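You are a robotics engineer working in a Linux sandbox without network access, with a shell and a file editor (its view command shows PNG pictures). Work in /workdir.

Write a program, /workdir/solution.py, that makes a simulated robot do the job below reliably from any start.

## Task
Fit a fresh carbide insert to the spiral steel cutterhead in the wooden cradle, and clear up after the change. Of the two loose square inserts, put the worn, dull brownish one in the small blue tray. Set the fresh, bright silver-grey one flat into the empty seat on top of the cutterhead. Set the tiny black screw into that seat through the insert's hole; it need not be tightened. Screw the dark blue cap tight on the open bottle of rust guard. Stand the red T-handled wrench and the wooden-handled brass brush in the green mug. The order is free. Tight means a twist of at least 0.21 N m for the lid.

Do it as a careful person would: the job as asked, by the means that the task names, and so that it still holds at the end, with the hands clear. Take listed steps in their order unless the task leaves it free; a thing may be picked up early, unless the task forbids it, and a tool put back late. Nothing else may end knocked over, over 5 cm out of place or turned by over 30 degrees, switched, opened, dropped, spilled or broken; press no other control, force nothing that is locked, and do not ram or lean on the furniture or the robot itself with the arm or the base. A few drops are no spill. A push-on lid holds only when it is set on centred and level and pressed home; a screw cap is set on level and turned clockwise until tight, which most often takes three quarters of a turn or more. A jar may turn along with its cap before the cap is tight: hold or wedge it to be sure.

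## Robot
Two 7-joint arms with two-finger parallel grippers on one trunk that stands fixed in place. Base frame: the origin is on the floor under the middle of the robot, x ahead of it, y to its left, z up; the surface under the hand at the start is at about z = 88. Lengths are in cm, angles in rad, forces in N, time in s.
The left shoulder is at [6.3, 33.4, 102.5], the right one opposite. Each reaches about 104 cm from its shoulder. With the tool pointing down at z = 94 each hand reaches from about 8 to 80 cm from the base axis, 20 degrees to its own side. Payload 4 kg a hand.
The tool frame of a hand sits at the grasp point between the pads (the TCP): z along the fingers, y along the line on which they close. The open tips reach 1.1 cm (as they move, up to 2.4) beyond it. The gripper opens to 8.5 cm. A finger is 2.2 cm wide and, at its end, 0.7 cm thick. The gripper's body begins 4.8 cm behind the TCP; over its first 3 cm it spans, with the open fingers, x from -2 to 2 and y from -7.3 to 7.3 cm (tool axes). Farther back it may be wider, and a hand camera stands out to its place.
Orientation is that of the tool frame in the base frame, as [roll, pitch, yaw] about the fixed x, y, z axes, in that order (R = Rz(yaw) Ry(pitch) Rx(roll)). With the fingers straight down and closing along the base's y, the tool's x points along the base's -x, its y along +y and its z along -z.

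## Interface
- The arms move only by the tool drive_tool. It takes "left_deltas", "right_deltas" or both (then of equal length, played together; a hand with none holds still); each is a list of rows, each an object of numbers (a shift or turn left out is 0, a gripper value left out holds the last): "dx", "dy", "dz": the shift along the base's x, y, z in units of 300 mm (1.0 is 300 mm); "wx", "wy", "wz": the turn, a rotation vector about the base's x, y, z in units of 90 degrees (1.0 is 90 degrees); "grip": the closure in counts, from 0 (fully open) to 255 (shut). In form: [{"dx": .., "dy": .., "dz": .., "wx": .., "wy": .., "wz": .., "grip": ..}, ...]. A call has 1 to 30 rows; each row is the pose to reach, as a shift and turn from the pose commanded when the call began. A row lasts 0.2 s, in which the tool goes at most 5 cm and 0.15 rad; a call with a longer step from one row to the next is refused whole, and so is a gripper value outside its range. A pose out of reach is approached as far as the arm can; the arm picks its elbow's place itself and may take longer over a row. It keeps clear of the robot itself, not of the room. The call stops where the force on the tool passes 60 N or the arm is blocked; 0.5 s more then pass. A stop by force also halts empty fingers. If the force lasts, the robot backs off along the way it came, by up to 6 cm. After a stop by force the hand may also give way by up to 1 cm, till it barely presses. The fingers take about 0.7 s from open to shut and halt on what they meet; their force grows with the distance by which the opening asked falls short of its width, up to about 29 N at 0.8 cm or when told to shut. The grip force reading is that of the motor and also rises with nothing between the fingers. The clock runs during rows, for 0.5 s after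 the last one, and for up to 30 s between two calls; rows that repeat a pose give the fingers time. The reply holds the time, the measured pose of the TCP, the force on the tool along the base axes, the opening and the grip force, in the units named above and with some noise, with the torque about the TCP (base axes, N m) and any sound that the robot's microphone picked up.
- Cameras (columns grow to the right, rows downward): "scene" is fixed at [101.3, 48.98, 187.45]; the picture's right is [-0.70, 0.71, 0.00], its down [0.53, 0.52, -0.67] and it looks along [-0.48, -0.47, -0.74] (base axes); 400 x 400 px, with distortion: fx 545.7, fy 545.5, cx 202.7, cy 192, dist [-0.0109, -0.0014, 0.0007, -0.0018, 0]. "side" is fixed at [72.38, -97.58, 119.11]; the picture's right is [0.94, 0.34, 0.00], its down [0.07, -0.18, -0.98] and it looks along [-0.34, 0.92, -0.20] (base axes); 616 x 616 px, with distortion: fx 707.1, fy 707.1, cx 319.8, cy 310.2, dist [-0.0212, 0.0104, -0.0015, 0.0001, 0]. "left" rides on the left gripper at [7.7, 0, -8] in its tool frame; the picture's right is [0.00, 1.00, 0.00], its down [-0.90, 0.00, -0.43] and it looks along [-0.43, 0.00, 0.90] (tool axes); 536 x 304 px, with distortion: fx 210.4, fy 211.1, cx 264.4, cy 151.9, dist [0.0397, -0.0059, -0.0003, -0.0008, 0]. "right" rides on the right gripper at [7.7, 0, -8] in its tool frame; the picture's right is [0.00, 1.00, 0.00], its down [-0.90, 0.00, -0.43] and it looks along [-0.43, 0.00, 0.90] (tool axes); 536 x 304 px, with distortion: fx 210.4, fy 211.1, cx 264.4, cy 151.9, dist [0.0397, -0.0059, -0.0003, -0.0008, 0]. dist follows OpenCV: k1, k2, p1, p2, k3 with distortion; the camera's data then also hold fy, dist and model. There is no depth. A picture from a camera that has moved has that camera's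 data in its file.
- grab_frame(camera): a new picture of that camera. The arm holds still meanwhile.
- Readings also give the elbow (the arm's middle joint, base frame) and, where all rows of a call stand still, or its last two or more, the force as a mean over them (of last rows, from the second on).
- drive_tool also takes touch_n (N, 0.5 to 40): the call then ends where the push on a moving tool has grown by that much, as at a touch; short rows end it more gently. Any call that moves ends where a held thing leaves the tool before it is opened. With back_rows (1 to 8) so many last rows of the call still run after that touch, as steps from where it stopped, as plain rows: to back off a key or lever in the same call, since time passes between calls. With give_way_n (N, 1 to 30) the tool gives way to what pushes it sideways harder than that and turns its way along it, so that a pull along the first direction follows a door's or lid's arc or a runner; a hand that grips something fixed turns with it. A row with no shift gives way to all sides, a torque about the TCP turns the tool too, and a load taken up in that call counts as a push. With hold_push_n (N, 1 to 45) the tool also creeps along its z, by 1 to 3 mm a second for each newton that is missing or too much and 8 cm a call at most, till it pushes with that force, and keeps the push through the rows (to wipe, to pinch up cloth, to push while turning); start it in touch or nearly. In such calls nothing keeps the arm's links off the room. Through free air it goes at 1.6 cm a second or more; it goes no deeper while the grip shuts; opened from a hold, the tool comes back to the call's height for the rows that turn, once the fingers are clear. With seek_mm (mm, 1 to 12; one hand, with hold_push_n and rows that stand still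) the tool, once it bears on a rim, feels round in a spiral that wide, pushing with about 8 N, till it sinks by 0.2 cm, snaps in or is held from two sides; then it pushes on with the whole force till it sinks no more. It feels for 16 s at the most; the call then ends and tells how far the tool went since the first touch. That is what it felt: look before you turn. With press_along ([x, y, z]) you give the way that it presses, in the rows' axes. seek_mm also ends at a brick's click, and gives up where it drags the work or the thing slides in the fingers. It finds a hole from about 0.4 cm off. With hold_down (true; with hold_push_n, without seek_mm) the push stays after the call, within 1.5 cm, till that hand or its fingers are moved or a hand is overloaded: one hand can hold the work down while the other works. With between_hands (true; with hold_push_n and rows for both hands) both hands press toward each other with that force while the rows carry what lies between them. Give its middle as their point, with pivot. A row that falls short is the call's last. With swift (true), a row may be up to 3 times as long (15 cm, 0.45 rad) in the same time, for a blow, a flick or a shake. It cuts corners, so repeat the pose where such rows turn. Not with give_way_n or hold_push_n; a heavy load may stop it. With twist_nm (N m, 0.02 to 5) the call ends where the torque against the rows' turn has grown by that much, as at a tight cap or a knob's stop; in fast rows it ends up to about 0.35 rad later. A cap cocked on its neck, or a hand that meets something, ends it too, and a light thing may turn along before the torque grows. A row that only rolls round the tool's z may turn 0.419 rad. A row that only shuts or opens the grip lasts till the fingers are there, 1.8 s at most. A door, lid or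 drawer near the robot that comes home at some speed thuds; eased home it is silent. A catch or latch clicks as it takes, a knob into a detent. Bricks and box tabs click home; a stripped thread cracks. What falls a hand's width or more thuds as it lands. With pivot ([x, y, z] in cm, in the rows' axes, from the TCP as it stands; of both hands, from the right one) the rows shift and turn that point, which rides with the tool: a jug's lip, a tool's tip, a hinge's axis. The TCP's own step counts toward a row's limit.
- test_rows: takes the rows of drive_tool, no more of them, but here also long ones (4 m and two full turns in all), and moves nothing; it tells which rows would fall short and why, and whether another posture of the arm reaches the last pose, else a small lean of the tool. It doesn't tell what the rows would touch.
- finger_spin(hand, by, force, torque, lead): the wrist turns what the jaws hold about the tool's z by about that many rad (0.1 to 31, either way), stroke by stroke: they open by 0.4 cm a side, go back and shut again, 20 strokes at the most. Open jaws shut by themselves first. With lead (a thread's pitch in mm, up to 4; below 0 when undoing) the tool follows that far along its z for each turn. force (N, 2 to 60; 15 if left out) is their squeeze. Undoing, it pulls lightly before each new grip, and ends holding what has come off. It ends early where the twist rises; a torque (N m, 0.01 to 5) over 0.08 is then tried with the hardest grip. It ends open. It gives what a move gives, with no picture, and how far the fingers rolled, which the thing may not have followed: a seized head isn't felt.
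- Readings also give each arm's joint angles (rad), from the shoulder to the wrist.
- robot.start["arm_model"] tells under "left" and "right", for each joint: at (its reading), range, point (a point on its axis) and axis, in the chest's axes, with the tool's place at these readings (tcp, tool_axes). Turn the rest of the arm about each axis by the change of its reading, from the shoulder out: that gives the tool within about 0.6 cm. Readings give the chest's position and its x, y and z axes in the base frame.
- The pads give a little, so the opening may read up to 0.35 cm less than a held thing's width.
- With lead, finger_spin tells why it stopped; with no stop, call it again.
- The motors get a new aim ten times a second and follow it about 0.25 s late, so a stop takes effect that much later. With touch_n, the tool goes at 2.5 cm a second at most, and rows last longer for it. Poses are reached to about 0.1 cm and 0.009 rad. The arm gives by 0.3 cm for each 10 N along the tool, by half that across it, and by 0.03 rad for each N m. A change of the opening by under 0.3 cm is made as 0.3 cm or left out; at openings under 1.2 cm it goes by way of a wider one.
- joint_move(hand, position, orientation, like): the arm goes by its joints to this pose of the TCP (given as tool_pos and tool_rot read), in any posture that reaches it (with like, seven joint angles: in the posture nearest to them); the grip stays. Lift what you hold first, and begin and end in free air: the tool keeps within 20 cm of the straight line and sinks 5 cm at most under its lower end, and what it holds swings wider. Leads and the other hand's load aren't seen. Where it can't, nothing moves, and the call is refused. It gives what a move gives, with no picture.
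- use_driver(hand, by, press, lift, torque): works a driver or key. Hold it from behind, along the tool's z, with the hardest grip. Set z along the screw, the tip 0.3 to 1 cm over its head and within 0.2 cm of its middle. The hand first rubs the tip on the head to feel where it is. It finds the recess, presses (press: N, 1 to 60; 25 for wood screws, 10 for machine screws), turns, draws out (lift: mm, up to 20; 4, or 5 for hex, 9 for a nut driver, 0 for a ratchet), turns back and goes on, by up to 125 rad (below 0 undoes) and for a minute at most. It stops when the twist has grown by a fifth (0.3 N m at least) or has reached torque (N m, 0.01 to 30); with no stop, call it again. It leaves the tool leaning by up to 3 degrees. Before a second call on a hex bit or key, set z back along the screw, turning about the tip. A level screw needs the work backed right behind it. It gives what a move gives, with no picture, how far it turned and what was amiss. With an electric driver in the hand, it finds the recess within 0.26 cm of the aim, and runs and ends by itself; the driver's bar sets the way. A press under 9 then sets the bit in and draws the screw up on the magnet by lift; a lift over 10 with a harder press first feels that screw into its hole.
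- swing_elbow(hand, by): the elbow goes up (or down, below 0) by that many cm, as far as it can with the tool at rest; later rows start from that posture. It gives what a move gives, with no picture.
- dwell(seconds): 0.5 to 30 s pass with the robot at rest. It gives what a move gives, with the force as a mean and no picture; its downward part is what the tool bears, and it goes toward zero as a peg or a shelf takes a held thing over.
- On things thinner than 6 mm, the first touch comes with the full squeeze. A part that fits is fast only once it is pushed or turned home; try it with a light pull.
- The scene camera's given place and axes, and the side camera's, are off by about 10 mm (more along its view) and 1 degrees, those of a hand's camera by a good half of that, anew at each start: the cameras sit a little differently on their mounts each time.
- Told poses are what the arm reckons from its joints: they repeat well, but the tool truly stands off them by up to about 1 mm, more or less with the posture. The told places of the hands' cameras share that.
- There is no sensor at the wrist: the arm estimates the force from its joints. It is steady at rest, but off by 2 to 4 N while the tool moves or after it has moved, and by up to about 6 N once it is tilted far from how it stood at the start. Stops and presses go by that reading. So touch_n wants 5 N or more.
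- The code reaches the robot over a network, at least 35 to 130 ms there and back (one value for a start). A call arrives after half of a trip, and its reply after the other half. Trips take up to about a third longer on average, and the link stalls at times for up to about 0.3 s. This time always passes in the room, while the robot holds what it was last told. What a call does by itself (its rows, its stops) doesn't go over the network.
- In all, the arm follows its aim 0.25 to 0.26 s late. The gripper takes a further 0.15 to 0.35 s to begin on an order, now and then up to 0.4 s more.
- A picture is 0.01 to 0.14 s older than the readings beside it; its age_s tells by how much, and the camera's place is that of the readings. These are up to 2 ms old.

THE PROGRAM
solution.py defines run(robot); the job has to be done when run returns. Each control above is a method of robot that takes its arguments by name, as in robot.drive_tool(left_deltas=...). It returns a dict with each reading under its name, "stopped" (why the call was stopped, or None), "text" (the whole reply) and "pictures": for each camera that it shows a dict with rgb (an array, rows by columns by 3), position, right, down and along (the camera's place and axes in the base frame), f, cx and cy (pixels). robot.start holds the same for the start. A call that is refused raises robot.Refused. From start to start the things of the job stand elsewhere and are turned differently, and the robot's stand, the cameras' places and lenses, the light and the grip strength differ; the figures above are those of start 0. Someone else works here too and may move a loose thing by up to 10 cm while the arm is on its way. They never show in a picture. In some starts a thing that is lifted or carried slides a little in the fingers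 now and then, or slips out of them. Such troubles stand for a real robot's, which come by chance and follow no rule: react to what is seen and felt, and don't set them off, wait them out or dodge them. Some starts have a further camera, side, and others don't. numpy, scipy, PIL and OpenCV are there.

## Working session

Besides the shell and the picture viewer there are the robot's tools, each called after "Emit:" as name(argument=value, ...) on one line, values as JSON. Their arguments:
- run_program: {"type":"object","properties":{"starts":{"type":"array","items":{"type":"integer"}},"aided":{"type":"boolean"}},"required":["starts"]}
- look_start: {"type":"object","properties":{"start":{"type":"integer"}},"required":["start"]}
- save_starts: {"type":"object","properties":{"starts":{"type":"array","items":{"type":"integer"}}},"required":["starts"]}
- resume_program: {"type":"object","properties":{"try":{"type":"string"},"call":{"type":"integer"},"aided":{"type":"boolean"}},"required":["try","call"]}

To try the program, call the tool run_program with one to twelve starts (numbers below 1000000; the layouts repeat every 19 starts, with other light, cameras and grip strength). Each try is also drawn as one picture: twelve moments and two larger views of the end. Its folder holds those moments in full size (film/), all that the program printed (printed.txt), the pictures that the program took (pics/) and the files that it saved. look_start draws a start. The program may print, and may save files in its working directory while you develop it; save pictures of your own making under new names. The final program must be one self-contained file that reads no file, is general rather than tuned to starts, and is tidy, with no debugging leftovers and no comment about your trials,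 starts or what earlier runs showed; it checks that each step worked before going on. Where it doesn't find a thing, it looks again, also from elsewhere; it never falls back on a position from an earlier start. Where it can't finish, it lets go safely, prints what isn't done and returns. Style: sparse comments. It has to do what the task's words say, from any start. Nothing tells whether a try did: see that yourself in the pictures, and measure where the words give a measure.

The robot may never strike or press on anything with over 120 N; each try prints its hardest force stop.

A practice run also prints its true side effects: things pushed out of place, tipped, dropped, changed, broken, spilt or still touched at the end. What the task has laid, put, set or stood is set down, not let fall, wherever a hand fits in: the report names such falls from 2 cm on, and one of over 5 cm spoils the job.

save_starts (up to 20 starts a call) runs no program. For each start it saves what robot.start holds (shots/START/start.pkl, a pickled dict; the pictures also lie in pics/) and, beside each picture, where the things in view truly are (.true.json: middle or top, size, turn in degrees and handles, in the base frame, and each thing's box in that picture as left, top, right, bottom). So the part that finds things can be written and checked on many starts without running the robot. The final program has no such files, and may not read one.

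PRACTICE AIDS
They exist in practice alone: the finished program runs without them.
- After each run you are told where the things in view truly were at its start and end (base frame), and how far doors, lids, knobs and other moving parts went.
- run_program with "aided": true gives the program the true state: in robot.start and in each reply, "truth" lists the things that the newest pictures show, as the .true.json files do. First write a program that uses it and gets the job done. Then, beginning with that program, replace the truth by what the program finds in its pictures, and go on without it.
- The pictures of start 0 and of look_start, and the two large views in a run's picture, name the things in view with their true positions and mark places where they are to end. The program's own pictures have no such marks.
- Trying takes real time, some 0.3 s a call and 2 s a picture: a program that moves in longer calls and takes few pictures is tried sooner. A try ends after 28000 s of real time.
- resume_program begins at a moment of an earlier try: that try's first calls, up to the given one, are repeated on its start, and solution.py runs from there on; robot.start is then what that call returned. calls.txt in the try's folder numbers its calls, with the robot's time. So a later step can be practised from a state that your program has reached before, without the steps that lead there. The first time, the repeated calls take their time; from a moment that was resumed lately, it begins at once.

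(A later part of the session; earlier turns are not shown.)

```bash
cd /workdir; cat src/d_view.py src/e_sight.py
```

```text
def ramp(values, low, high):
    return np.clip((values - low) / (high - low), 0, 1)


def sample(image, pixels):
    pixels = np.clip(pixels, -50, 2000).astype(np.float32)
    return cv2.remap(image, pixels[..., 0], pixels[..., 1], cv2.INTER_LINEAR)


def disc(radius, z=0.0):
    return heading(around(28)) * radius + UP * z


def drum(radius, low, high):
    return np.vstack([disc(radius, low), disc(radius, high)])


def brick(xs, ys, zs, corner=0.0):
    inner = np.array(list(product((xs[0] + corner, xs[1] - corner), (ys[0] + corner, ys[1] - corner), zs)))
    return (inner[:, None] + heading(around(12 if corner else 1)) * corner).reshape(-1, 3)


def moved(corners, pose):
    return corners @ pose[1].T + pose[0]


def shells(balls):
    spikes = np.array([unit(spike) for spike in product((-1, 0, 1), repeat=3)])
    return [ball[:3] + spikes * (1.1 * ball[3] + 0.05) for ball in balls]


def hand_screens(width, pose):
    """Convex bodies that cover the gripper closely."""
    h, tip = width / 2, fingertip(width)
    links = hand_balls(width)[:FINGER_BALLS:4]
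    bodies = [brick((-1.15, 1.15), (h - 0.04, h + 0.75), (tip - 3.9, tip - 0.1)),
              brick((-0.9, 0.9), (h + 0.6, h + 1.4), (tip - 3.9, tip - 0.9)),
              np.vstack(shells(links[3:7])), np.vstack(shells(links[5:] + [0.2, 0, 0, 0.1]))]
    return [moved(body * [1, side, 1], pose) for body in bodies for side in (1, -1)]


class View:
    """A hand camera's picture with the camera's pose and what the robot itself hides in it."""

    def __init__(self, picture, arm):
        self.rgb = np.ascontiguousarray(picture["rgb"])
        self.focal = np.array([picture["f"], picture.get("fy", picture["f"])], float)
        self.middle = np.array([picture["cx"], picture["cy"]], float)
        self.dist = np.array(picture.get("dist", np.zeros(5)), float)
        self.tool, self.opening = arm.pose, arm.opening
        self.screens = hand_screens(arm.opening, arm.pose) + shells(arm.other.body(laden=False))
        self.adopt(arm.mount, arm.wood)

    def adopt(self, mount, wood):
        (self.position, self.axes), self.wood = compose(self.tool, mount), wood

    def without(self, bodies):
        """The same view with these convex bodies screened off too."""
        view = copy(self)
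        view.paints, view.screens = self.paints, self.screens + bodies
        vars(view).pop("free", None)
        return view

    def shades(self):
        """Light, warmth (red over blue) and greenness, on a log scale."""
        mix = np.array([[1 / 3, 1, -0.5], [1 / 3, 0, 1], [1 / 3, -1, -0.5]], np.float32)
        return np.log(cv2.GaussianBlur(self.rgb.astype(np.float32), (0, 0), 0.6) + 8) @ mix

    @cached_property
    def paints(self):
        """How much each pixel is of each colour, judged against the bench's wood."""
        light, warm, green = (self.shades() - self.wood).transpose(2, 0, 1)
        woody = ramp(np.abs(warm), 0.17, 0.09) * ramp(np.abs(green), 0.055, 0.03)
        light = light - np.median(np.r_[light[(woody > 0.8) & (light > -0.7)], np.zeros(500, np.float32)])
        edgy = ramp(np.hypot(*np.gradient(light)) + 2 * np.hypot(*np.gradient(warm)), 0.03, 0.1)
        return {
            "dark": -light, "light": light, "tone": np.dstack([-light, -warm]), "edgy": edgy,
            "wood": woody * ramp(light, -0.55, -0.35) * ramp(cv2.GaussianBlur(edgy, (0, 0), 1.0), 0.6, 0.3),
            "black": ramp(light, -0.35, -0.9) * ramp(warm, 0.2, 0.05),
            "navy": ramp(green, -0.055, -0.1) * ramp(warm, -0.1, -0.3) * ramp(light, -0.15, -0.4),
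            "blue": ramp(warm, -0.45, -0.75) * ramp(green, -0.11, -0.06),
            "green": ramp(green, 0.12, 0.4) * ramp(warm, 0.25, 0.1),
            "red": ramp(green, -0.12, -0.4) * ramp(warm, 0.2, 0.6),
            "tan": ramp(warm, 0.08, 0.3) * ramp(green, -0.1, -0.01),
            "steel": ramp(warm, -0.1, -0.22) * ramp(warm, -0.5, -0.4) * ramp(np.abs(green + 0.03), 0.09, 0.05)}

    @cached_property
    def free(self):
        mask = np.ones(self.rgb.shape[:2], np.float32)
        for corners in self.screens:
            rays = corners - self.position
            if (rays @ self.axes[:, 2] > 0.1 * np.linalg.norm(rays, axis=1)).all():
                cv2.fillConvexPoly(mask, cv2.convexHull(np.round(self.project(corners)).astype(np.int32)), 0)
        return mask

    def distort(self, x, y):
        k1, k2, p1, p2, k3 = self.dist
        r2 = np.minimum(x * x + y * y, 3.0)
        gain = 1 + r2 * (k1 + r2 * (k2 + r2 * k3))
        return (x * gain + 2 * p1 * x * y + p2 * (r2 + 2 * x * x),
                y * gain + 2 * p2 * x * y + p1 * (r2 + 2 * y * y))

    def project(self, points):
        c = (np.asarray(points, float) - self.position) @ self.axes
        depth = np.maximum(c[..., 2], 1e-2)
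        return np.stack(self.distort(c[..., 0] / depth, c[..., 1] / depth), -1) * self.focal + self.middle

    def rays(self, pixels):
        goal = (np.asarray(pixels, float) - self.middle) / self.focal
        xy = goal
        for _ in range(6):
            xy = xy + goal - np.stack(self.distort(xy[..., 0], xy[..., 1]), -1)
        return np.concatenate([xy, np.ones_like(xy[..., :1])], -1) @ self.axes.T

    def hit(self, pixels, z):
        rays = self.rays(pixels)
        return self.position + rays * ((z - self.position[2]) / np.minimum(rays[..., 2:], -1e-3))

    def outline(self, corners):
        """Points round a convex body as seen from here, or along a single edge, and their outward normals."""
        pixels = self.project(corners)
        ring = [0, 1]
        if len(corners) > 2:
            ring = cv2.convexHull(np.clip(pixels, -3000, 3000).astype(np.float32), returnPoints=False)[:, 0]
            ring = np.r_[ring, ring[0]]
        way = np.r_[0, np.cumsum(np.linalg.norm(np.diff(pixels[ring], axis=0), axis=1))]
        count = int(np.clip(way[-1] / 2, 5, 200))
        at = (np.arange(count) + 0.5) * way[-1] / count
        points, ahead = (np.stack([np.interp(at + more, way, axis) for axis in corners[ring].T], -1) for more in (0, 0.2))
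        along = self.project(ahead) - self.project(points)
        return points, along[:, ::-1] * [1, -1] / np.maximum(np.linalg.norm(along, axis=1, keepdims=True), 1e-9)

    def edges(self, paint, pixels, normals, reach):
        """How far along each normal the paint falls off most steeply, and by how much; nan where it is hidden."""
        steps = np.arange(-reach - 2, reach + 2.1, 0.25)
        across = pixels[:, None] + normals[:, None] * steps[:, None]
        fall = -8 * gaussian_filter1d(sample(self.paints[paint], across), 2.5, axis=1, order=1)
        if fall.ndim > 2:
            fall = np.linalg.norm(fall * [1, 2], axis=2)
        seen = sample(self.free, across) > 0.99
        usable = (seen[:, :-16] & seen[:, 8:-8] & seen[:, 16:]) * fall[:, 8:-8]
        peak = (usable * (1 - 0.4 * (steps[8:-8] / reach) ** 2)).argmax(1)
        rows = np.arange(len(peak))
        before, top, after = (fall[rows, peak + k] for k in (7, 8, 9))
        offsets = steps[peak + 8] + np.clip((before - after) / np.minimum(before - 2 * top + after, -1e-6), -2, 2) / 8
        return offsets, np.where(seen[:, len(steps) // 2], usable[rows, peak], np.nan)


def snap(views, parts, frame, slack, reaches):
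    """Move a frame within slack (three shifts, three turns) till its parts' outlines lie on the edges seen.

    Returns the frame and the share of the outline in sight that found its edge.
    """
    slack, gone, share = np.array(slack, float), np.zeros(6), 0.0
    for reach in reaches:
        found = []
        for view, (paint, corners) in product(views, parts):
            points, normals = view.outline(moved(corners, frame))
            pixels = view.project(points)
            moves = [axis for axis in frame[1].T] + [np.cross(axis, points - frame[0]) for axis in frame[1].T]
            rates = [((view.project(points + 1e-3 * move) - pixels) * normals).sum(1) * 1e3 for move in moves]
            found.append(np.c_[(*rates, *view.edges(paint, pixels, normals, reach))])
        found = np.vstack(found)
        found = found[np.isfinite(found[:, 7])]
        if len(found) < 8:
            return frame, 0.0
        rates, offsets, trust = found[:, :6] * slack, found[:, 6], ramp(found[:, 7], 0.04, 0.25)
        step = np.zeros(6)
        for scale in (1.0, 0.5, 0.3, 0.2, 0.2, 0.2):
            weighted = rates.T * trust / (1 + ((offsets - rates @ step) / (scale * (reach + 1))) ** 2)
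            step = np.linalg.solve(weighted @ rates + 4 * np.eye(6), weighted @ offsets - 4 * gone)
        gone += step
        frame = compose(frame, (step[:3] * slack[:3], turn(step[3:] * slack[3:])))
        share = float(np.mean((found[:, 7] > 0.08) & (np.abs(offsets - rates @ step) < 1.5)))
    return frame, share


def finger_edges(width):
    """Edges of the fingertips in the tool frame, their dark side to the right: those against the bench come first."""
    h, tip = width / 2, fingertip(width) + 0.035
    edges = np.array([[(-1.1, h, tip - 3.3), (-1.1, h, tip - 0.9)], [(-0.4, h, tip), (0.4, h, tip)],
                      [(1.015, h + 0.15, tip - 0.22), (1.015, h + 0.6, tip - 0.22)],
                      [(1.1, h + 0.13, tip - 0.8), (1.1, h + 0.13, tip - 3.5)],
                      [(1.1, h + 0.64, tip - 3.5), (1.1, h + 0.64, tip - 1.5)]])
    return [each for edge in edges for each in (edge, edge[::-1] * [1, -1, 1])]


TOPS = {"cap": CAP_TALL, "bottle": BOTTLE_TALL, "tray": TRAY_TALL, "mug": MUG_TALL, "seat": SEAT_HIGH,
        "worn": INSERT_THICK, "fresh": INSERT_THICK, "screw": SCREW_TALL, **{name: rod.high for name, rod in RODS.items()}}
SPECKS = ("worn", "fresh", "screw")
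WHOLE_BENCH = (52.0, 0.0), (38.0, 66.0)
LEAST_SHARE = {"cap": 0.7, "bottle": 0.5, "tray": 0.6, "mug": 0.6, "seat": 0.85, "wrench": 0.5, "brush": 0.5,
               "worn": 0.4, "fresh": 0.4, "screw": 0.5}


def looks_of(name, side=1):
    """Convex parts of a thing in its spot's frame, each with its paint: (those to scan for, those to fit)."""
    if name == "cap":
        body = drum(CAP_WIDE / 2 - 0.04, 0.1 - CAP_TALL, 0)
        return [("navy", body), ("black", body)], [("black", body), ("tone", disc(CAP_WIDE / 2 - 0.04))]
    if name == "bottle":
        body, shoulder = ("black", drum(BOTTLE_WIDE / 2, -BOTTLE_TALL, -5.9)), disc(BOTTLE_WIDE / 2, -5.9)
        return ([body, ("navy", shoulder)],
                [body, ("navy", np.vstack([shoulder, disc(2.3, -4.0), disc(1.17)])), ("dark", disc(1.02))])
    if name == "tray":
        parts = [("blue", brick((-4.1, 4.1), (-2.85, 2.85), (0.2 - TRAY_TALL, 0), 0.4))]
        return parts, parts
    if name == "mug":
        wall = np.vstack([disc(MUG_WIDE / 2 + 0.1, -0.3), disc(MUG_WIDE / 2 - 0.1, 0.3 - MUG_TALL)])
        return [("green", wall)], [("tone", wall), ("light", disc(MUG_WIDE / 2))]
    if name == "wrench":
        parts = [("red", drum(0.97, -3.9, 3.9)[:, [0, 2, 1]] + [11, 0, 0]), ("dark", drum(0.26, 1.15, 10)[:, ::-1])]
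        return parts, parts
    if name == "brush":
        stick, bristles = brick((0, 20), (-0.55, 0.55), (-0.8, 0.8), 0.3), brick((0.5, 7), (0.55, 2.0), (-0.6, 0.6)) * [1, side, 1]
        return [("tan", stick), ("edgy", bristles), ("tan", bristles)], [("tan", stick), ("tan", bristles)]
    if name in SPECKS:
        head = [("dark", np.vstack([disc(SCREW_WIDE / 2 - 0.08), disc(0.2, -0.35)]))]
        plate = [("tone", brick((-0.75, 0.75), (-0.75, 0.75), (0, 0))), ("tone", disc(0.48))]
        return [("edgy", disc(0.8))], head if name == "screw" else plate
    helix = turn(UP * HELIX).T
    heads = [("dark", moved(disc(0.45, 3.2), (np.array([0, 1.98 * k, -2.975]), turn([0, 0.226 * k, 0]))) @ helix)
             for k in (-3, -2, -1, 1, 2, 3)]
    return [("steel", brick((-3, 3), (-7.3, 7.3), (-3.0, -2.0)) @ helix)] + heads[:5], heads


def bench_grid(window, pace):
    return np.stack(np.meshgrid(*(np.arange(c - h, c + h, pace) for c, h in zip(*window)), [0.0], indexing="ij"), -1)[:, :, 0]


def overhead(views, paint, points):
    """The sum of a paint at these points over the views, and how many of them see each point."""
    total = count = np.zeros(points.shape[:2], np.float32)
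    for view in views:
        pixels = view.project(points)
        seen = sample(view.free, pixels)
        total, count = total + seen * sample(view.paints[paint], pixels), count + seen
    return total, count


def stencil(corners, pace):
    """A kernel for the mean over a part's footprint less the mean just round it."""
    reach = int((np.abs(corners[:, :2]).max() + 2) / pace)
    fine = np.zeros((8 * reach + 4,) * 2, np.float32)
    cv2.fillConvexPoly(fine, cv2.convexHull(np.round(4 * (corners[:, 1::-1] / pace + reach) + 1.5).astype(np.int32)), 1)
    inside = cv2.resize(fine, None, fx=0.25, fy=0.25, interpolation=cv2.INTER_AREA)
    band = cv2.GaussianBlur(inside, (0, 0), min(0.7 / pace, 0.3 * math.sqrt(inside.sum()))) * (1 - inside)
    return inside / inside.sum() - band / band.sum()


def scan(views, parts, top, period, window, count, pace=0.3):
    """The places in a window of the bench where the views look most like these parts."""
    border = max(np.linalg.norm(corners[:, :2], axis=1).max() for _, corners in parts) + 1.5
    grid, layers = bench_grid((window[0], np.add(window[1], border)), pace), []
    for paint, corners in parts:
        low, high = corners[:, 2].min(), corners[:, 2].max()
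        total, seen = overhead(views, paint, grid + UP * (top + (min(low + 1.5, (low + high) / 2))))
        layers.append((total / np.maximum(seen, 1), corners))
    yaws = np.arange(0, period, PI / 30)
    scores = np.array([np.prod([
        np.maximum(cv2.filter2D(layer, -1, stencil(corners @ turn(UP * yaw).T, pace), borderType=cv2.BORDER_CONSTANT), 0.02)
        for layer, corners in layers], axis=0) for yaw in yaws]) ** (1 / len(layers))
    merit, spots = np.where((np.abs(grid[..., :2] - window[0]) <= window[1]).all(-1), scores.max(0), -9), []
    for _ in range(count):
        at = np.unravel_index(merit.argmax(), merit.shape)
        spots.append(Spot(grid[at] + UP * top, yaws[scores[:, at[0], at[1]].argmax()], float(merit[at])))
        merit[np.linalg.norm(grid - grid[at], axis=-1) < 1.6] = -9
    return spots


def fitted(name, views, spot):
    """The spot with its outline laid on the views' edges, scored by how much of it is there."""
    reaches = (4, 3, 2, 1.5) if name in ("seat", *SPECKS) else (8, 5, 3, 2, 1.5)
    slack = (1.5, 1.5, 0, 0, 0, 0 if name in ("cap", "bottle", "mug", "screw") else 0.2)
    (p, R), share = snap(views, looks_of(name, spot.side)[1], rod_frame(spot), slack, reaches)
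    return Spot(p, bearing(R[:, 0]), share, spot.side)


def handle_yaw(views, mug):
    """Where the mug's handle stands out; the spot's own yaw if the views do not tell."""
    views = [view.without([drum(MUG_WIDE / 2 + 0.2, -MUG_TALL, 0) + mug.p]) for view in views]
    yaws, arc = mug.yaw + around(60), np.linspace(-1.2, 1.2, 11)
    points = mug.p + heading(yaws)[:, None] * (4.6 + 2.5 * np.cos(arc))[:, None] + UP * (2.4 * np.sin(arc) - 4.0)[:, None]
    total, seen = overhead(views, "green", points)
    merit = gaussian_filter1d(total.sum(1) / (seen.sum(1) + 3), 1.0, mode="wrap")
    return yaws[merit.argmax()] if merit.max() > 0.25 else mug.yaw


def ring_tones(views, centres, angles):
    """Darkness and coolness on four rings round each centre against the ground about it, and how rough that is."""
    radii = np.array([0.1, 0.4, 0.62, 0.88, 1.35])
    points = centres[:, None] + (radii[:, None, None] * heading(angles)).reshape(-1, 3)
    tones, rough, total = 0.0, 1.0, 1.0
    for view in views:
        if not sample(view.free, view.project(centres.mean(0)[None, None])):
            continue
        pixels = view.project(points)
        free, tone = (sample(image, pixels).reshape(len(centres), len(radii), len(angles), -1)
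                      for image in (view.free, view.paints["tone"]))
        outer, clear = tone[:, -1], free[:, -1] > 0.99
        ground = (outer * clear).sum(1) / (clear.sum(1) + 1e-6)
        steps = np.linalg.norm((outer - np.roll(outer, 1, 1)) * clear * np.roll(clear, 1, 1) * [1, 2], axis=-1).mean(1)
        steps += 0.5 * ramp(np.linalg.norm((ground - [0.2, 0]) * [0.3, 1], axis=-1), 0.2, 0.5)
        weight = ramp(free.mean((1, 2, 3)), 0.6, 0.95) / (np.median(steps) + 0.02) ** 2
        tones = tones + weight[:, None, None, None] * (tone - ground[:, None, None]) * (free > 0.99)
        rough, total = rough + weight * steps, total + weight
    total = total * np.ones(len(centres))
    return tones * np.ones((len(centres), len(radii), len(angles), 2)) / total[:, None, None, None], rough / total


def examine(name, views, p):
    """The best place near p for a tiny thing, scored from 0 to 1 by how much it looks like one."""
    centres, angles = bench_grid((p[:2], (0.66, 0.66)), 0.06).reshape(-1, 3) + UP * (BENCH + TOPS[name]), around(24)
    tones, rough = ring_tones(views, centres, angles)
    rings = tones.mean(2)
    dark, face = rings[..., 0].T, (rings[:, 2] - rings[:, 3]) * [1, 2]
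    rim, edge = dark[1] - (dark[0] + dark[2]) / 2, np.linalg.norm(face, axis=1)
    at = np.argmax(dark[0] + dark[1] - dark[2] if name == "screw" else rim + edge)
    plain = ramp(rough[at], 0.09, 0.04)
    if name == "screw":
        blot = ramp(dark[0, at], 0.5, 0.85) * ramp(dark[1, at], 0.2, 0.4) * ramp(edge[at], 0.45, 0.3)
        return Spot(centres[at], 0.0, plain * blot * ramp(abs(dark[3, at]), 0.3, 0.15))
    corners = tones[at, 3] @ (face[at] * [1, 2]) @ np.exp(4j * angles)
    cool = rings[at, 2, 1]
    kind = ramp(cool, 0.1, 0.19) if name == "fresh" else ramp(cool, 0.2, 0.11) * ramp(dark[1, at], 0.1, 0.2)
    even = ramp(np.abs(tones[at, 2, :, 0] - dark[2, at]).mean(), 0.3, 0.18)
    return Spot(centres[at], np.angle(corners) / 4 + PI / 4, plain * even * kind * ramp(rim[at] + edge[at], 0.08, 0.2))


def recognise(views, p, names=SPECKS):
    """Which of the tiny things lies near p: (name, spot)."""
    guesses = [(name, examine(name, views, p)) for name in names]
    spots = [(name, guess.score, fitted(name, views, guess)) for name, guess in guesses if guess.score > 0.2]
    options = [(merit * spot.score, name, spot) for name, merit, spot in spots if spot.score > 0.62]
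    merit, name, spot = best(options or [(0.0, None, Spot(p))])
    return name, spot._replace(score=merit)


def sightings(name, views, window, count):
    """The places in a window of the bench where the views show a thing, each with its merit."""
    if name in SPECKS:
        guesses = scan(views, looks_of(name)[0], BENCH + INSERT_THICK, 1e-6, window, 3 * count)
        return [(spot.score, spot) for kind, spot in (recognise(views, guess.p) for guess in guesses)
                if kind == name and spot.score > LEAST_SHARE[name]]
    found, period = [], {"seat": PI, "mug": 1e-6}.get(name, SYMMETRY[name])
    for side in (1, -1) if name == "brush" else (1,):
        for guess in scan(views, looks_of(name, side)[0], BENCH + TOPS[name], period, window, count):
            spot = fitted(name, views, guess._replace(side=side, yaw=wrap(guess.yaw, period)))
            if spot.score > LEAST_SHARE[name]:
                found.append((guess.score * spot.score, spot))
    return found


def bodies_of(name, frame, side=1, margin=0.3):
    """Convex bodies that cover a thing."""
    return [moved(np.vstack(shells(np.c_[corners, np.full(len(corners), margin)])), frame)
            for _, corners in looks_of(name, side)[1]]


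def carve(views, pace=0.5):
    """Distance to all that stands on the bench and is not of its wood in any view."""
    grid = bench_grid(WHOLE_BENCH, pace)
    layers = [overhead(views, "wood", grid + UP * (BENCH + 0.7 + pace * level)) for level in range(7)]
    solid = np.logical_and.accumulate([(seen > 0.9) & (wood < 0.3 + 0.05 * seen) for wood, seen in layers])
    solid = np.array([cv2.morphologyEx(layer.astype(np.uint8), cv2.MORPH_OPEN, np.ones((3, 3))) for layer in solid])
    field = distance_transform_edt(np.pad(solid, ((0, 30), (0, 0), (0, 0))) == 0) * pace - pace / 2
    origin = grid[0, 0] + UP * (BENCH + 0.7)

    def distance(points):
        cells = np.moveaxis((points - origin)[..., [2, 0, 1]] / pace, -1, 0).reshape(3, -1)
        return map_coordinates(field, cells, order=1, mode="nearest").reshape(points.shape[:-1])
    return distance


def standing(name, views, mug):
    """The likeliest frame of a tool that stands in the mug, and how much of its upper part is seen there."""
    feet, heads = ((heading(around(count)) * np.array(radii)[:, None, None]).reshape(-1, 3)
                   for count, radii in ((18, (0.8, 2.0, 3.1)), (30, (0.5, 1.3, 2.1, 2.9, 3.7, 4.5))))
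    along = (heads + UP * 10 - feet[:, None]).reshape(-1, 3)
    across = np.cross(UP, along) + [1e-6, 0, 0]
    frames = np.stack([axis / np.linalg.norm(axis, axis=1, keepdims=True) for axis in (along, across, np.cross(along, across))], -1)
    feet = np.repeat(feet, len(heads), 0) + at_height(mug.p, BENCH + MUG_FLOOR + 0.2)
    marks = RODS[name].balls[RODS[name].balls[:, 0] > 10.5]
    marks = (marks[:, None, :3] + 0.55 * marks[:, None, 3:] * np.vstack([np.eye(3), -np.eye(3)])).reshape(-1, 3)
    total, seen = overhead(views, "red" if name == "wrench" else "tan", feet[:, None] + marks @ frames.transpose(0, 2, 1))
    merit = total.sum(1) / np.maximum(seen.sum(1), 1.5 * len(marks))
    at = merit.argmax()
    return (feet[at], frames[at]), merit[at]
```

```bash
cd /workdir; cat src/x_dev.py; cat tools/dev.py tools/g2.py tools/lg.sh tools/build.sh tools/ed.py; ls tools; ls runs | tail -20
```

```text
# ---- dev overlay: logging and picture collection
import pickle,time,traceback
LOG=open('log.txt','w')
def log(*a):
    print(*[np.round(x,2) if isinstance(x,(float,np.ndarray)) else x for x in a],file=LOG,flush=True)
DEV=dict(n=0,truth={},views=[],tag='start',cell=None)
TN={'worn':'worn carbide insert','fresh':'carbide insert','screw':'insert screw','tray':'insert tray','seat':'top insert seat_top','cap':'lid','bottle':'rust guard bottle','mug':'mug','wrench':'star wrench','brush':'brass brush'}
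def note_truth(r):
    new={}
    for t in r.get('truth') or []:
        k=t['name']+('_top' if 'top' in t else '')
        if t['name'] in ('bench dog','bench chisel'): k+='%d,%d'%(round(t['centre'][0]/3),round(t['centre'][1]/3))
        new[k]=t
        o=DEV['truth'].get(k)
        if o and 'centre' in t and norm(np.subtract(o['centre'],t['centre']))>0.25 and (DEV['cell'] is None or TN.get(DEV.get('cur'))!=k):
            log('   !! moved',k,o['centre'],'->',t['centre'],'yaw',o['yaw'],t['yaw'],'tilt',t['tilt'])
    DEV['truth'].update(new); return new
_call=Cell.call
def call(self,name,**a):
    DEV['cell']=self
    try: r=_call(self,name,**a)
    except self.robot.Refused as e:
        log('   REFUSED',name,e); raise
    DEV['n']+=1
    DEV['new']=note_truth(r)
    if 'time_s' in r:
        odd=[l[:200] for l in r['text'].split('\n') if l.strip() and (not l.startswith(('left','right','chest','time_s')) or 'reach' in l)]
        odd=[o.replace("; the commanded pose now lies on the row's line, as far along as the tool got",'').replace('the force on the tool changed by as much as was asked','touch') for o in odd]
        if odd and name!='grab_frame': log('   #',DEV['n'],name,r['time_s'],odd)
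    return r
Cell.call=call
_look=Arm.look
def look(self):
    v=_look(self)
    import inspect
    fr=[f.function for f in inspect.stack()[1:7] if f.function not in('g','<listcomp>','glance')]
    d={k:x for k,x in v.__dict__.items() if k not in('paints','free')}
    d['rgb']=cv2.imencode('.png',v.rgb)[1].tobytes()
    d.update(side=self.side,tag=fr[0]+' '+str(DEV.get('what')),calls=fr,truth=dict(DEV['truth']),seen=list(DEV['new']),n=DEV['n'],held=self.held.name if self.held else None,cur=DEV.get('cur'),grasp=self.grasp,spots={k:tuple(x) for k,x in self.cell.spots.items()},index=len(DEV['views']))
    DEV['views'].append(d)
    return v
Arm.look=look
def st(a,tag):
    log(' ',tag,a.side,'#%d'%DEV['n'],'t',a.cell.state['time_s'],a.pose[0],'F',a.read('ft_force'),'open',a.opening,a.squeeze)
def tell(name):
    t=DEV['truth'].get(TN[name],{}); return {k:t[k] for k in ('centre','yaw','tilt','foot_top_z') if k in t}
def wrap_log(cls,fn,after=None):
    f=getattr(cls,fn)
    def g(self,*a,**k):
        t=time.process_time()
        try: r=f(self,*a,**k)
        except Trouble as e:
            log('  TROUBLE in',fn,e); raise
        if after: after(self,r,a,time.process_time()-t)
        return r
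    setattr(cls,fn,g)
def step_log(fn,nm=None):
    f=getattr(Job,fn)
    def g(self,*a):
        DEV['cur']=nm or a[0]; log('== step',DEV['cur'],'#%d'%DEV['n'],'t',self.state['time_s'])
        r=f(self,*a); log('   result',DEV['cur'],tell(DEV['cur'])); return r
    setattr(Job,fn,g)
step_log('close_bottle','cap');step_log('discard_worn','worn');step_log('fill_seat');step_log('stand')
def split_attitude(R):
    axis = np.cross(-UP, R[:, 2])
    swing = unit(axis) * math.atan2(norm(axis), -R[2, 2])
    return swing, bearing((turn(-swing) @ R)[:, 0])
def desc(pose):
    s,y=split_attitude(pose[1]); return f'{np.round(pose[0],1)} yaw {math.degrees(y):.0f} lean {math.degrees(norm(s)):.0f}'
wrap_log(Job,'approach',lambda s,r,a,t:log('  plan',r.name,r.arm.side,float(r.score),r.direct,desc(r.pose),'cpu',t))
wrap_log(Job,'take',lambda s,r,a,t:st(r,'took'))
wrap_log(Job,'relay_spot',lambda s,r,a,t:log('  relay',r.p,math.degrees(r.yaw),'cpu',t))
wrap_log(Job,'steady_bottle',lambda s,r,a,t:(log('  hold',desc(r)),st(a[0],'holding')))
wrap_log(Job,'squeeze_lightly',lambda s,r,a,t:st(a[0],'squeezed'))
wrap_log(Arm,'feel',lambda s,r,a,t:st(s,f'feel {r}'))
wrap_log(Arm,'reset',lambda s,r,a,t:log('  reset',s.side,s.read('joint angles')))
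_grip=Arm.grip
def grip(self,width,rows=1,**k):
    _grip(self,width,rows,**k)
    if rows==4 and (width<1.7 and DEV['cur']!='screw' or width<1.2): log('    squeeze',width,self.opening,self.squeeze,self.pose[0][2])
Arm.grip=grip
_route=Arm.route
def route(self,q,start,goal,*a):
    r=_route(self,q,start,goal,*a)
    if r[0]<0: log('  route merit',self.side,float(r[0]),desc(start),'->',desc(goal))
    return r
Arm.route=route
def true_spot(name,T=None):
    T=T or DEV['truth']
    t=T.get(TN[name])
    if name=='mug' and t is None:
        t=T['mug_top']; return Spot(at_height(t['top'],BENCH+MUG_TALL),math.radians(t['yaw']))
    if t is None: return None
    c=np.array(t.get('centre',t.get('top')),float); y=math.radians(t['yaw'])
    if name in('worn','fresh'): return Spot(at_height(c,BENCH+INSERT_THICK) if c[2]<88.2 else c+UP*0.12,y)
    if name=='seat': return Spot(at_height(c+[0.04,0,0],BENCH+SEAT_HIGH),y+PI/2)
    if name=='mug':
        return Spot(at_height(c-heading(y)*1.87,BENCH+MUG_TALL),y)
    if name=='wrench': return Spot(at_height(c+heading(y+PI/2)*6,BENCH+0.97),y-PI/2)
    if name=='brush': return Spot(at_height(c+heading(y)*10-heading(y+PI/2)*0.75,BENCH+0.9),y+PI,0,-1)
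    return Spot(at_height(c,t['foot_top_z'][1]),y)
def err(name,spot):
    try: t=true_spot(name)
    except Exception: t=None
    if spot is None: return 'NONE'+(' true %s'%t.p if t else '')
    e=f'score {spot.score:.2f} at {np.round(spot.p[:2],1)} yaw {math.degrees(spot.yaw):.0f}'
    if t: e+=f' err {np.round((spot.p-t.p)[:2],2)} {math.degrees(wrap(spot.yaw-t.yaw,SYMMETRY[name])):.0f}'+(' BIG' if apart(spot.p,t.p)>0.45 else '')
    return e
def tagged(fn,pick):
    f=getattr(Cell,fn)
    def g(self,*a,**k):
        DEV['what']=pick(a); return f(self,*a,**k)
    setattr(Cell,fn,g)
for fn in ('sight','find','confirm','confirm_standing'): tagged(fn,lambda a:a[0])
tagged('measure_load',lambda a:a[0].held.name)
wrap_log(Cell,'sight',lambda s,r,a,t:log('  sight',a[0],'v%d'%(len(DEV['views'])-1),err(a[0],r)))
wrap_log(Cell,'locate',lambda s,r,a,t:log('  locate',a[0],len(a[1]),err(a[0],r),'cpu',t))
wrap_log(Cell,'confirm'); wrap_log(Cell,'confirm_standing'); wrap_log(Cell,'find')
_snap=snap
def snap(*a):
    r=_snap(*a); DEV['snap']=r; return r
def load_log(s,r,a,t):
    arm=a[0]; n=arm.held.name; tr=DEV['truth'].get(TN[n]); e=''
    if tr and TN[n] in DEV['new']:
        c=arm.pose[1].T@(np.array(tr['centre'])-arm.pose[0]); m=arm.grasp[0]+arm.grasp[1]@({'wrench':[6,0,0],'brush':[10,-0.75,0]}.get(n,[0,0,-TOPS[n]/2]))
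        e=f"err {np.round(m-c,2)} tilt {tr['tilt']}"
    log('  load',n,'v%d'%(len(DEV['views'])-1),'share',DEV['snap'][1],arm.grasp[0],'pitch',math.degrees(math.asin(arm.grasp[1][2,0])),e,'open',arm.opening,arm.squeeze)
wrap_log(Cell,'measure_load',load_log)
_confirm=Cell.confirm
def confirm(self,name,arm,spot,within):
    try: _confirm(self,name,arm,spot,within)
    finally: log('  confirm',name,'v%d'%(len(DEV['views'])-1),'share',DEV['snap'][1],'off',(DEV['snap'][0][0]-spot.p)[:2])
Cell.confirm=confirm
_standing=standing
def standing(*a):
    r=_standing(*a); log('  standing',a[0],float(r[1]),'foot',r[0][0]-a[2].p,'lean',math.degrees(math.acos(r[0][1][2,0]))); return r
wrap_log(Arm,'calibrate',lambda s,r,a,t:log('  calibrated',s.side,DEV['snap'][1],'wood',s.wood))
_run=run
def run(robot):
    note_truth(robot.start)
    try: _run(robot)
    except Exception:
        log(traceback.format_exc()); print(traceback.format_exc()[-600:])
    finally:
        log('end #',DEV['n'],'t',DEV['cell'].state['time_s'],'cpu',time.process_time(),'views',len(DEV['views']))
        pickle.dump((DEV['views'],DEV['truth']),open('views.pkl','wb'))
import sys,pickle,glob,os,time
import numpy as np,cv2
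np.set_printoptions(precision=3,suppress=True,linewidth=220)
for f in sorted(glob.glob('/workdir/src/[a-w]_*.py')):
    exec(compile(open(f).read(),f,'exec'))
def mkview(d):
    v=View.__new__(View); v.__dict__.update(d)
    if isinstance(v.rgb,bytes): v.rgb=cv2.imdecode(np.frombuffer(v.rgb,np.uint8),1)
    return v
def load(run):
    out,truth=pickle.load(open(f'/workdir/runs/{run}/views.pkl','rb'))
    return [mkview(d) for d in out],truth
def save(name,ims,cols=None,rgb=True):
    if not isinstance(ims,list): ims=[ims]
    ims=[np.dstack([i]*3) if i.ndim==2 else i for i in ims]
    ims=[np.clip(i,0,255).astype(np.uint8) for i in ims]
    cols=cols or len(ims)
    H=max(i.shape[0] for i in ims);W=max(i.shape[1] for i in ims)
    ims=[cv2.copyMakeBorder(i,0,H-i.shape[0],0,W-i.shape[1],0) for i in ims]
    while len(ims)%cols: ims.append(np.zeros_like(ims[0]))
    o=np.vstack([np.hstack(ims[i:i+cols]) for i in range(0,len(ims),cols)])
    cv2.imwrite(f'/workdir/view/{name}.png',o[:,:,::-1] if rgb else o)
def zoom(i,s): return cv2.resize(i,None,fx=s,fy=s,interpolation=cv2.INTER_CUBIC)
def label(i,t,y=12):
    i=np.ascontiguousarray(i); cv2.putText(i,str(t),(2,y),0,0.42,(255,255,0),1); return i
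RUNS=['018_start0']+[f'019_start{i}' for i in range(1,7)]+[f'020_start{i}' for i in (5,6,7,8,9,17)]+[f'022_start{i}' for i in (10,11,12)]+[f'025_start{i}' for i in (13,14,15,16,18,23,24,29)]
from scipy.optimize import least_squares
TN={'worn':'worn carbide insert','fresh':'carbide insert','screw':'insert screw','tray':'insert tray','seat':'top insert seat_top','cap':'lid','bottle':'rust guard bottle','mug':'mug','wrench':'star wrench','brush':'brass brush'}
_src=open('/workdir/src/y_truth.py').read(); exec(_src[:_src.index('def digest')])
def wood_of(V):
    px=np.vstack([v.shades()[:190:3,150:390:3].reshape(-1,3) for v in V])
    return np.median(px[px[:,0]>np.median(px[:,0])-0.15],0)
def loadc(run):
    M=pickle.load(open('/workdir/tools/mounts.pkl','rb')); V,T=load(run)
    W={s:wood_of([v for v in V[:12] if v.side==s]) for s in ('left','right')}
    last={}
    for v in V:
        v.adopt(M[run,v.side] if (run,v.side) in M else compose(invert(v.tool),(v.position,v.axes)),W[v.side])
        if not hasattr(v,'screens'): v.screens=hand_screens(v.opening,v.tool)
    return V,T
def crop(v,p,half=1.6,n=96,img=None):
    a=np.linspace(-half,half,n);X,Y=np.meshgrid(a,a,indexing='ij')
    uv=v.project(np.dstack([p[0]-X,p[1]-Y,0*X+p[2]])).astype(np.float32)
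    return cv2.remap(v.rgb if img is None else img,uv[...,0],uv[...,1],cv2.INTER_CUBIC)
def inview(v,p,m=8):
    u=v.project(p); return m<u[0]<536-m and m<u[1]<304-m
from dev import *
def overlay(v,parts,fr,size=260,gam=0.7):
    O=[v.outline(c@fr[1].T+fr[0]) for _,c in parts]
    U=[v.project(p) for p,n in O]; A=np.vstack(U); A=A[(A[:,0]>0)&(A[:,0]<536)&(A[:,1]>0)&(A[:,1]<304)]
    if len(A)<5: return None
    c=(A.min(0)+A.max(0))/2; h=(A.max(0)-A.min(0)).max()/2+7; s=size/(2*h)
    M=np.array([[s,0,size/2-s*c[0]],[0,s,size/2-s*c[1]]])
    im=cv2.warpAffine(v.rgb,M,(size,size),flags=cv2.INTER_CUBIC); im=(255*(im/255.)**gam).astype(np.uint8)
    for k,u in enumerate(U):
        for q in u: cv2.circle(im,tuple(np.round((M@[*q,1])*16).astype(int)),12,[(255,255,0),(0,255,255),(255,0,255)][k%3],-1,cv2.LINE_AA,4)
    return im
if __name__=='__main__':
    ims=[]
    V,T=loadc(sys.argv[1])
    for n in sys.argv[2:]:
        row=[]
        for v in V[::-1]:
            tr=v.truth if v.index>11 else V[11].truth
            if v.index>11 and v.tag not in('sight '+n,'mug wrench' if n=='mug' else ''): continue
            s=true_spot(n,tr); fr=rod_frame(s); parts=looks_of(n,s.side)
            c=np.vstack([p for _,p in parts]).mean(0)@fr[1].T+fr[0]
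            if inview(v,c,15) and v.free[tuple(v.project(c).astype(int)[::-1])]: row.append(label(overlay(v,parts,fr,300),v.index))
        ims+=row[:6]+[np.zeros((300,300,3))]*(6-len(row))
    save('a',ims,6)
#!/bin/bash
# lg.sh RUN : short logs
for d in /workdir/runs/$1*; do echo "## $(basename $d)"; grep -E "${2:-TROUBLE|moved|REFUSED|route merit|Error|finger_spin|relay|NONE|BIG|reach|^end|passed|blocked|load (wrench|brush)}" $d/log.txt | sed "s/'centre': //; s/'foot_top_z'/z/; s/'//g; s/stopped: the twist at the wrist rose to the torque asked for/tight/" | cut -c1-${3:-150}; done
#!/bin/bash
# build.sh [overlay files...]
cd /workdir; cat src/[a-w]_*.py "$@" > solution.py; python3 -m py_compile solution.py && wc -l solution.py
class Ed:
    def __init__(s,f): s.f='/workdir/src/'+f; s.s=open(s.f).read()
    def __call__(s,a,b):
        assert s.s.count(a)==1,(a,s.s.count(a)); s.s=s.s.replace(a,b); open(s.f,'w').write(s.s)
    def between(s,a,b,t):
        i=s.s.index(a); j=s.s.index(b,i) if b else len(s.s); s.s=s.s[:i]+t+s.s[j:]; open(s.f,'w').write(s.s)
base.py
build.sh
c1.py
c2.py
c3.py
cal.py
cal0.pkl
cal1.pkl
cam.py
d1.py
d10.py
d11.py
d12.py
d13.py
d14.py
d15.py
d16.py
d17.py
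d2.py
d3.py
d4.py
d5.py
d6.py
d7.py
d8.py
d9.py
dev.py
ed.py
feat0.pkl
feat1.pkl
fing.py
fing0.pkl
g1.py
g2.py
g3.py
inh.py
kin.py
lg.sh
ls.py
mont.py
mounts.pkl
o1.txt
o2.txt
off.py
p1.py
s1.py
s2.py
s3.py
sh.py
sim.py
t1.py
t2.py
t3.py
t4.py
t5.py
t6.py
t7.py
tab.py
truth.py
022_start11
022_start12
023_start12
024_start12
025_start13
025_start14
025_start15
025_start16
025_start18
025_start23
025_start24
025_start29
026_start0
027_start1
027_start2
027_start3
027_start4
027_start5
027_start6
028_start5
```

```bash
cd /workdir; tools/lg.sh 027 "TROUBLE|moved|REFUSED|Error|finger_spin|relay|NONE|BIG|reach|^end|passed|blocked|held thing|plan brush|took|load brush" 190 | awk '/^## /{print; next} /brush|cap|finger_spin|held thing|end/' | head -120
```

```text
## 027_start1
   # 56 finger_spin 170.3 [fingers rolled: 6.51, strokes: 5, tight]
  plan brush left 0.69 True [60.6 16.9 91. ] yaw 96 lean 29 cpu 0.43
   # 268 drive_tool 540.6 [stopped in row 8 (left hand): the held thing left the tool; the commanded pose is now the measured one]
  plan brush left -1.83 False [57.8 29.3 91. ] yaw 95 lean 39 cpu 1.36
  locate brush 1 NONE true [43.18608855 24.87240423 88.9       ] cpu 0.77
  sight brush v90 NONE true [43.18608855 24.87240423 88.9       ]
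  plan brush right 0.92 True [32.9 14.8 91.1] yaw 48 lean 19 cpu 2.61
   # 314 drive_tool 622.9 [heard: thud, stopped in row 8 (right hand): the held thing left the tool; the commanded pose is now the measured one]
  locate brush 2 score 0.57 at [39.4  1.6] yaw 69 err [ -8.22 -18.53] -180 BIG cpu 1.13
  locate brush 1 NONE true [47.58386482 20.1670283  88.9       ] cpu 0.85
  sight brush v97 NONE true [47.58386482 20.1670283  88.9       ]
  locate brush 2 NONE true [47.58386482 20.1670283  88.9       ] cpu 1.13
  locate brush 3 NONE true [47.58386482 20.1670283  88.9       ] cpu 1.18
  locate brush 12 score 0.54 at [47.1 20.3] yaw -111 err [-0.48  0.11] -0 BIG cpu 5.81
  locate brush 1 NONE true [47.58386482 20.1670283  88.9       ] cpu 0.82
  sight brush v113 NONE true [47.58386482 20.1670283  88.9       ]
  locate brush 2 NONE true [47.58386482 20.1670283  88.9       ] cpu 1.18
  locate brush 3 score 0.50 at [46.8 20.8] yaw -111 err [-0.79  0.66] -0 BIG cpu 1.24
  locate brush 1 NONE true [47.58386482 20.1670283  88.9       ] cpu 0.88
  sight brush v117 NONE true [47.58386482 20.1670283  88.9       ]
  locate brush 2 score 0.57 at [47.1 20.1] yaw -111 err [-0.49 -0.07] -0 BIG cpu 1.18
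  locate brush 1 NONE true [47.58386482 20.1670283  88.9       ] cpu 0.87
  sight brush v120 NONE true [47.58386482 20.1670283  88.9       ]
  locate brush 2 score 0.51 at [50.  25.9] yaw -92 err [2.37 5.68] 19 BIG cpu 1.15
  TROUBLE in approach no way to get at the brush
  TROUBLE in take no way to get at the brush
end # 387 t 759.3 cpu 62.21 views 123
## 027_start2
   # 56 finger_spin 152.6 [fingers rolled: 4.555, strokes: 4, tight]
   # 93 drive_tool 219.2 [stopped in row 4 (left hand): the held thing left the tool; the commanded pose is now the measured one]
  plan brush left 0.53 True [60.7 26.9 91. ] yaw 96 lean 29 cpu 0.7
  load brush v82 share 0.52 [-12.51   0.06   8.76] pitch -26.69 err [-0.14 -0.03 -0.04] tilt 91 open 1.2 31.9
end # 281 t 550.9 cpu 39.58 views 85
## 027_start3
   # 56 finger_spin 157.7 [fingers rolled: 4.049, strokes: 4, tight]
  plan brush left 0.41 True [60.7 11.3 91.1] yaw -86 lean 19 cpu 0.46
  load brush v80 share 0.51 [13.71  0.05  5.36] pitch -12.88 err [ 0.27 -0.06 -0.17] tilt 90 open 1.2 24.8
end # 256 t 503.7 cpu 35.31 views 83
## 027_start4
   # 55 finger_spin 153.9 [fingers rolled: 4.59, strokes: 4, tight]
  plan brush left 0.35 True [55.7 21.9 91. ] yaw 96 lean 29 cpu 0.71
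   # 266 drive_tool 527.6 [stopped in row 4 (left hand): the held thing left the tool; the commanded pose is now the measured one]
  TROUBLE in approach no way to get at the brush
  TROUBLE in take no way to get at the brush
  TROUBLE in approach no way to get at the brush
  TROUBLE in take no way to get at the brush
end # 277 t 543.7 cpu 37.34 views 82
## 027_start5
   # 56 finger_spin 139.3 [fingers rolled: 2.094, strokes: 2, stopped: the grip shut on nothing]
   # 57 finger_spin 153.5 [fingers rolled: 0.017, strokes: 1, stopped: the grip shut on nothing]
   # 58 finger_spin 155.5 [fingers rolled: 0.0, strokes: 0, stopped: the jaws are shut, and hold nothing]
  plan brush left 0.25 True [60.7  7.5 91. ] yaw -82 lean 39 cpu 0.79
  load brush v81 share 0.56 [10.91 -0.15 11.91] pitch -39.73 err [ 0.29 -0.16  0.2 ] tilt 90 open 1.19 39.9
end # 275 t 535.8 cpu 35.27 views 84
## 027_start6
   # 55 finger_spin 146.7 [fingers rolled: 4.433, strokes: 4, tight]
  plan brush left 0.36 True [60.7 16.9 91. ] yaw 96 lean 29 cpu 0.51
  load brush v82 share 0.53 [-12.67   0.11   8.92] pitch -26.84 err [-0.31  0.03 -0.05] tilt 90 open 1.2 28.9
end # 272 t 512.2 cpu 33.63 views 85
```

View /workdir/start0/pics/000_scene.png

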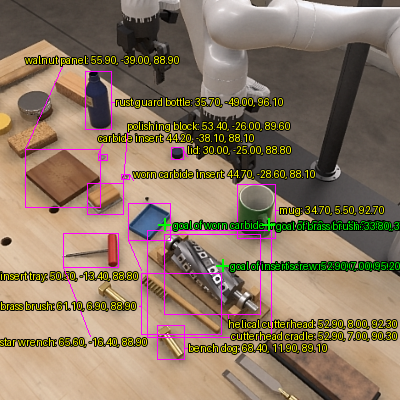

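```bash
cd /workdir; for d in runs/01[89]* runs/02*; do [ -f $d/log.txt ] && awk -v d=$(basename $d) '/== step/{s=$3} /held thing left/{print d, s, $2, $4, $8}' $d/log.txt; done; sed -n '/== step brush/,$p' runs/027_start4/log.txt | cut -c1-200 | head -30;  sed -n '/== step brush/,$p' runs/027_start1/log.txt | cut -c1-200 | head -50
```

```text
018_start0 fresh 104 220.4 4
019_start3 fresh 106 212.0 4
019_start4 worn 78 191.6 4
020_start6 wrench 149 265.6 6
022_start10 worn 83 198.2 4
022_start10 worn 115 243.4 4
022_start12 wrench 157 297.5 in
025_start13 wrench 165 300.7 5
025_start14 worn 75 158.0 4
025_start23 fresh 102 200.1 4
025_start23 fresh 105 204.3 1
025_start24 worn 75 172.8 4
025_start24 wrench 161 310.2 5
025_start29 fresh 105 212.8 4
026_start0 worn 72 193.2 4
026_start0 fresh 91 225.2 4
026_start0 fresh 94 232.3 4
026_start0 fresh 95 232.9 1
027_start1 brush 268 540.6 8
027_start1 brush 314 622.9 in
027_start2 fresh 93 219.2 4
027_start4 brush 266 527.6 4
== step brush #254 t 500.9
  sight brush v78 score 0.84 at [56.   6.8] yaw 93 err [ 0.09 -0.04] -0
  sight brush v79 score 0.85 at [56.   6.8] yaw 93 err [ 0.16 -0.08] 0
  plan brush left 0.35 True [55.7 21.9 91. ] yaw 96 lean 29 cpu 0.71
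  took left #265 t 526.2 [55.65 21.89 94.03] F [-0.4  1.2 -1.4] open 1.22 35.0
   # 266 drive_tool 527.6 ['stopped in row 4 (left hand): the held thing left the tool; the commanded pose is now the measured one']
== step brush #268 t 530.1
  locate brush 2 score 0.81 at [55.   8.2] yaw 96 err [ 0.01 -0.13] -0 cpu 1.11
  TROUBLE in approach no way to get at the brush
  TROUBLE in take no way to get at the brush
== step brush #274 t 537.7
  TROUBLE in approach no way to get at the brush
  TROUBLE in take no way to get at the brush
end # 277 t 543.7 cpu 37.34 views 82
== step brush #258 t 520.3
  sight brush v83 score 0.81 at [61.   1.9] yaw 93 err [0.11 0.04] 0
  sight brush v84 score 0.82 at [61.   1.9] yaw 93 err [0.13 0.01] 0
  plan brush left 0.69 True [60.6 16.9 91. ] yaw 96 lean 29 cpu 0.43
  took left #267 t 538.3 [60.64 16.99 94.08] F [ 1.1 -0.9 -2.1] open 1.2 37.6
   # 268 drive_tool 540.6 ['stopped in row 8 (left hand): the held thing left the tool; the commanded pose is now the measured one']
== step brush #270 t 543.5
  locate brush 2 score 0.73 at [60.9 14. ] yaw 99 err [-0.01 -0.11] -1 cpu 1.08
  sight brush v87 score 0.77 at [60.8 14. ] yaw 99 err [-0.11 -0.12] -1
  sight brush v88 score 0.71 at [60.7 14. ] yaw 99 err [-0.2  -0.12] -1
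  plan brush left -1.83 False [57.8 29.3 91. ] yaw 95 lean 39 cpu 1.36
  took left #286 t 567.6 [58.38 29.54 91.45] F [-0.5 -4.2  0. ] open 1.2 37.9
  relay [42.  18.  88.9] 225.0 cpu 1.45
  route merit left -1.62 [58.4 29.5 91.4] yaw 94 lean 40 -> [31.3  6.6 93.5] yaw -139 lean 39
   REFUSED joint_move it found no way there; nothing moved
  reset left [-0.2   0.21  0.    1.   -0.    1.94  0.  ]
   # 292 drive_tool 586.3 ['stopped in row 9 (left hand): touch']
  feel True left #292 t 586.3 [31.32  6.64 91.49] F [0.1 0.2 2.5] open 1.2 37.2
  sight brush v89 score 1.00 at [42.  18.2] yaw -134 err [0.21 0.05] -0
  locate brush 1 NONE true [43.18608855 24.87240423 88.9       ] cpu 0.77
  sight brush v90 NONE true [43.18608855 24.87240423 88.9       ]
  locate brush 2 score 0.76 at [43.3 24.9] yaw -134 err [0.16 0.  ] 0 cpu 1.06
  sight brush v93 score 0.73 at [43.4 25. ] yaw -134 err [0.16 0.12] 0
  sight brush v94 score 0.75 at [43.4 25. ] yaw -134 err [0.19 0.08] -0
  plan brush right 0.92 True [32.9 14.8 91.1] yaw 48 lean 19 cpu 2.61
  took right #313 t 620.5 [32.9  14.82 94.01] F [-0.5 -0.6  0.1] open 1.2 38.1
   # 314 drive_tool 622.9 ['heard: thud', 'stopped in row 8 (right hand): the held thing left the tool; the commanded pose is now the measured one']
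== step brush #314 t 622.9
  locate brush 2 score 0.57 at [39.4  1.6] yaw 69 err [ -8.22 -18.53] -180 BIG cpu 1.13
  locate brush 1 NONE true [47.58386482 20.1670283  88.9       ] cpu 0.85
  sight brush v97 NONE true [47.58386482 20.1670283  88.9       ]
  locate brush 2 NONE true [47.58386482 20.1670283  88.9       ] cpu 1.13
  locate brush 3 NONE true [47.58386482 20.1670283  88.9       ] cpu 1.18
  locate brush 12 score 0.54 at [47.1 20.3] yaw -111 err [-0.48  0.11] -0 BIG cpu 5.81
  locate brush 1 NONE true [47.58386482 20.1670283  88.9       ] cpu 0.82
  sight brush v113 NONE true [47.58386482 20.1670283  88.9       ]
  locate brush 2 NONE true [47.58386482 20.1670283  88.9       ] cpu 1.18
  locate brush 3 score 0.50 at [46.8 20.8] yaw -111 err [-0.79  0.66] -0 BIG cpu 1.24
  locate brush 1 NONE true [47.58386482 20.1670283  88.9       ] cpu 0.88
  sight brush v117 NONE true [47.58386482 20.1670283  88.9       ]
  locate brush 2 score 0.57 at [47.1 20.1] yaw -111 err [-0.49 -0.07] -0 BIG cpu 1.18
  locate brush 1 NONE true [47.58386482 20.1670283  88.9       ] cpu 0.87
  sight brush v120 NONE true [47.58386482 20.1670283  88.9       ]
  locate brush 2 score 0.51 at [50.  25.9] yaw -92 err [2.37 5.68] 19 BIG cpu 1.15
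  TROUBLE in approach no way to get at the brush
  TROUBLE in take no way to get at the brush
end # 387 t 759.3 cpu 62.21 views 123
```

```bash
cd /workdir; ls runs/027_start4 runs/027_start4/film; sed -n 260,270p runs/027_start4/calls.txt | cut -c1-300; cat runs/027_start4/printed.txt | tail
```

```text
runs/027_start4:
calls.txt
film
film.png
log.txt
pics
printed.txt
solution.py
views.pkl

runs/027_start4/film:
00_0s.png
01_26s.png
02_50s.png
03_91s.png
04_120s.png
05_178s.png
06_225s.png
07_264s.png
08_330s.png
09_390s.png
10_483s.png
11_544s.png
260 520.0 s grab_frame
261 521.5 s drive_tool
262 521.6 s grab_frame
263 522.8 s drive_tool
264 524.2 s drive_tool
265 526.2 s drive_tool
266 527.6 s drive_tool
267 528.8 s drive_tool
268 530.1 s drive_tool
269 532.4 s drive_tool
270 532.5 s grab_frame
the screw is not where it was set
the screw is nowhere to be seen
the screw is nowhere to be seen
the brush slipped out
no way to get at the brush
no way to get at the brush
not done: screw, brush
```

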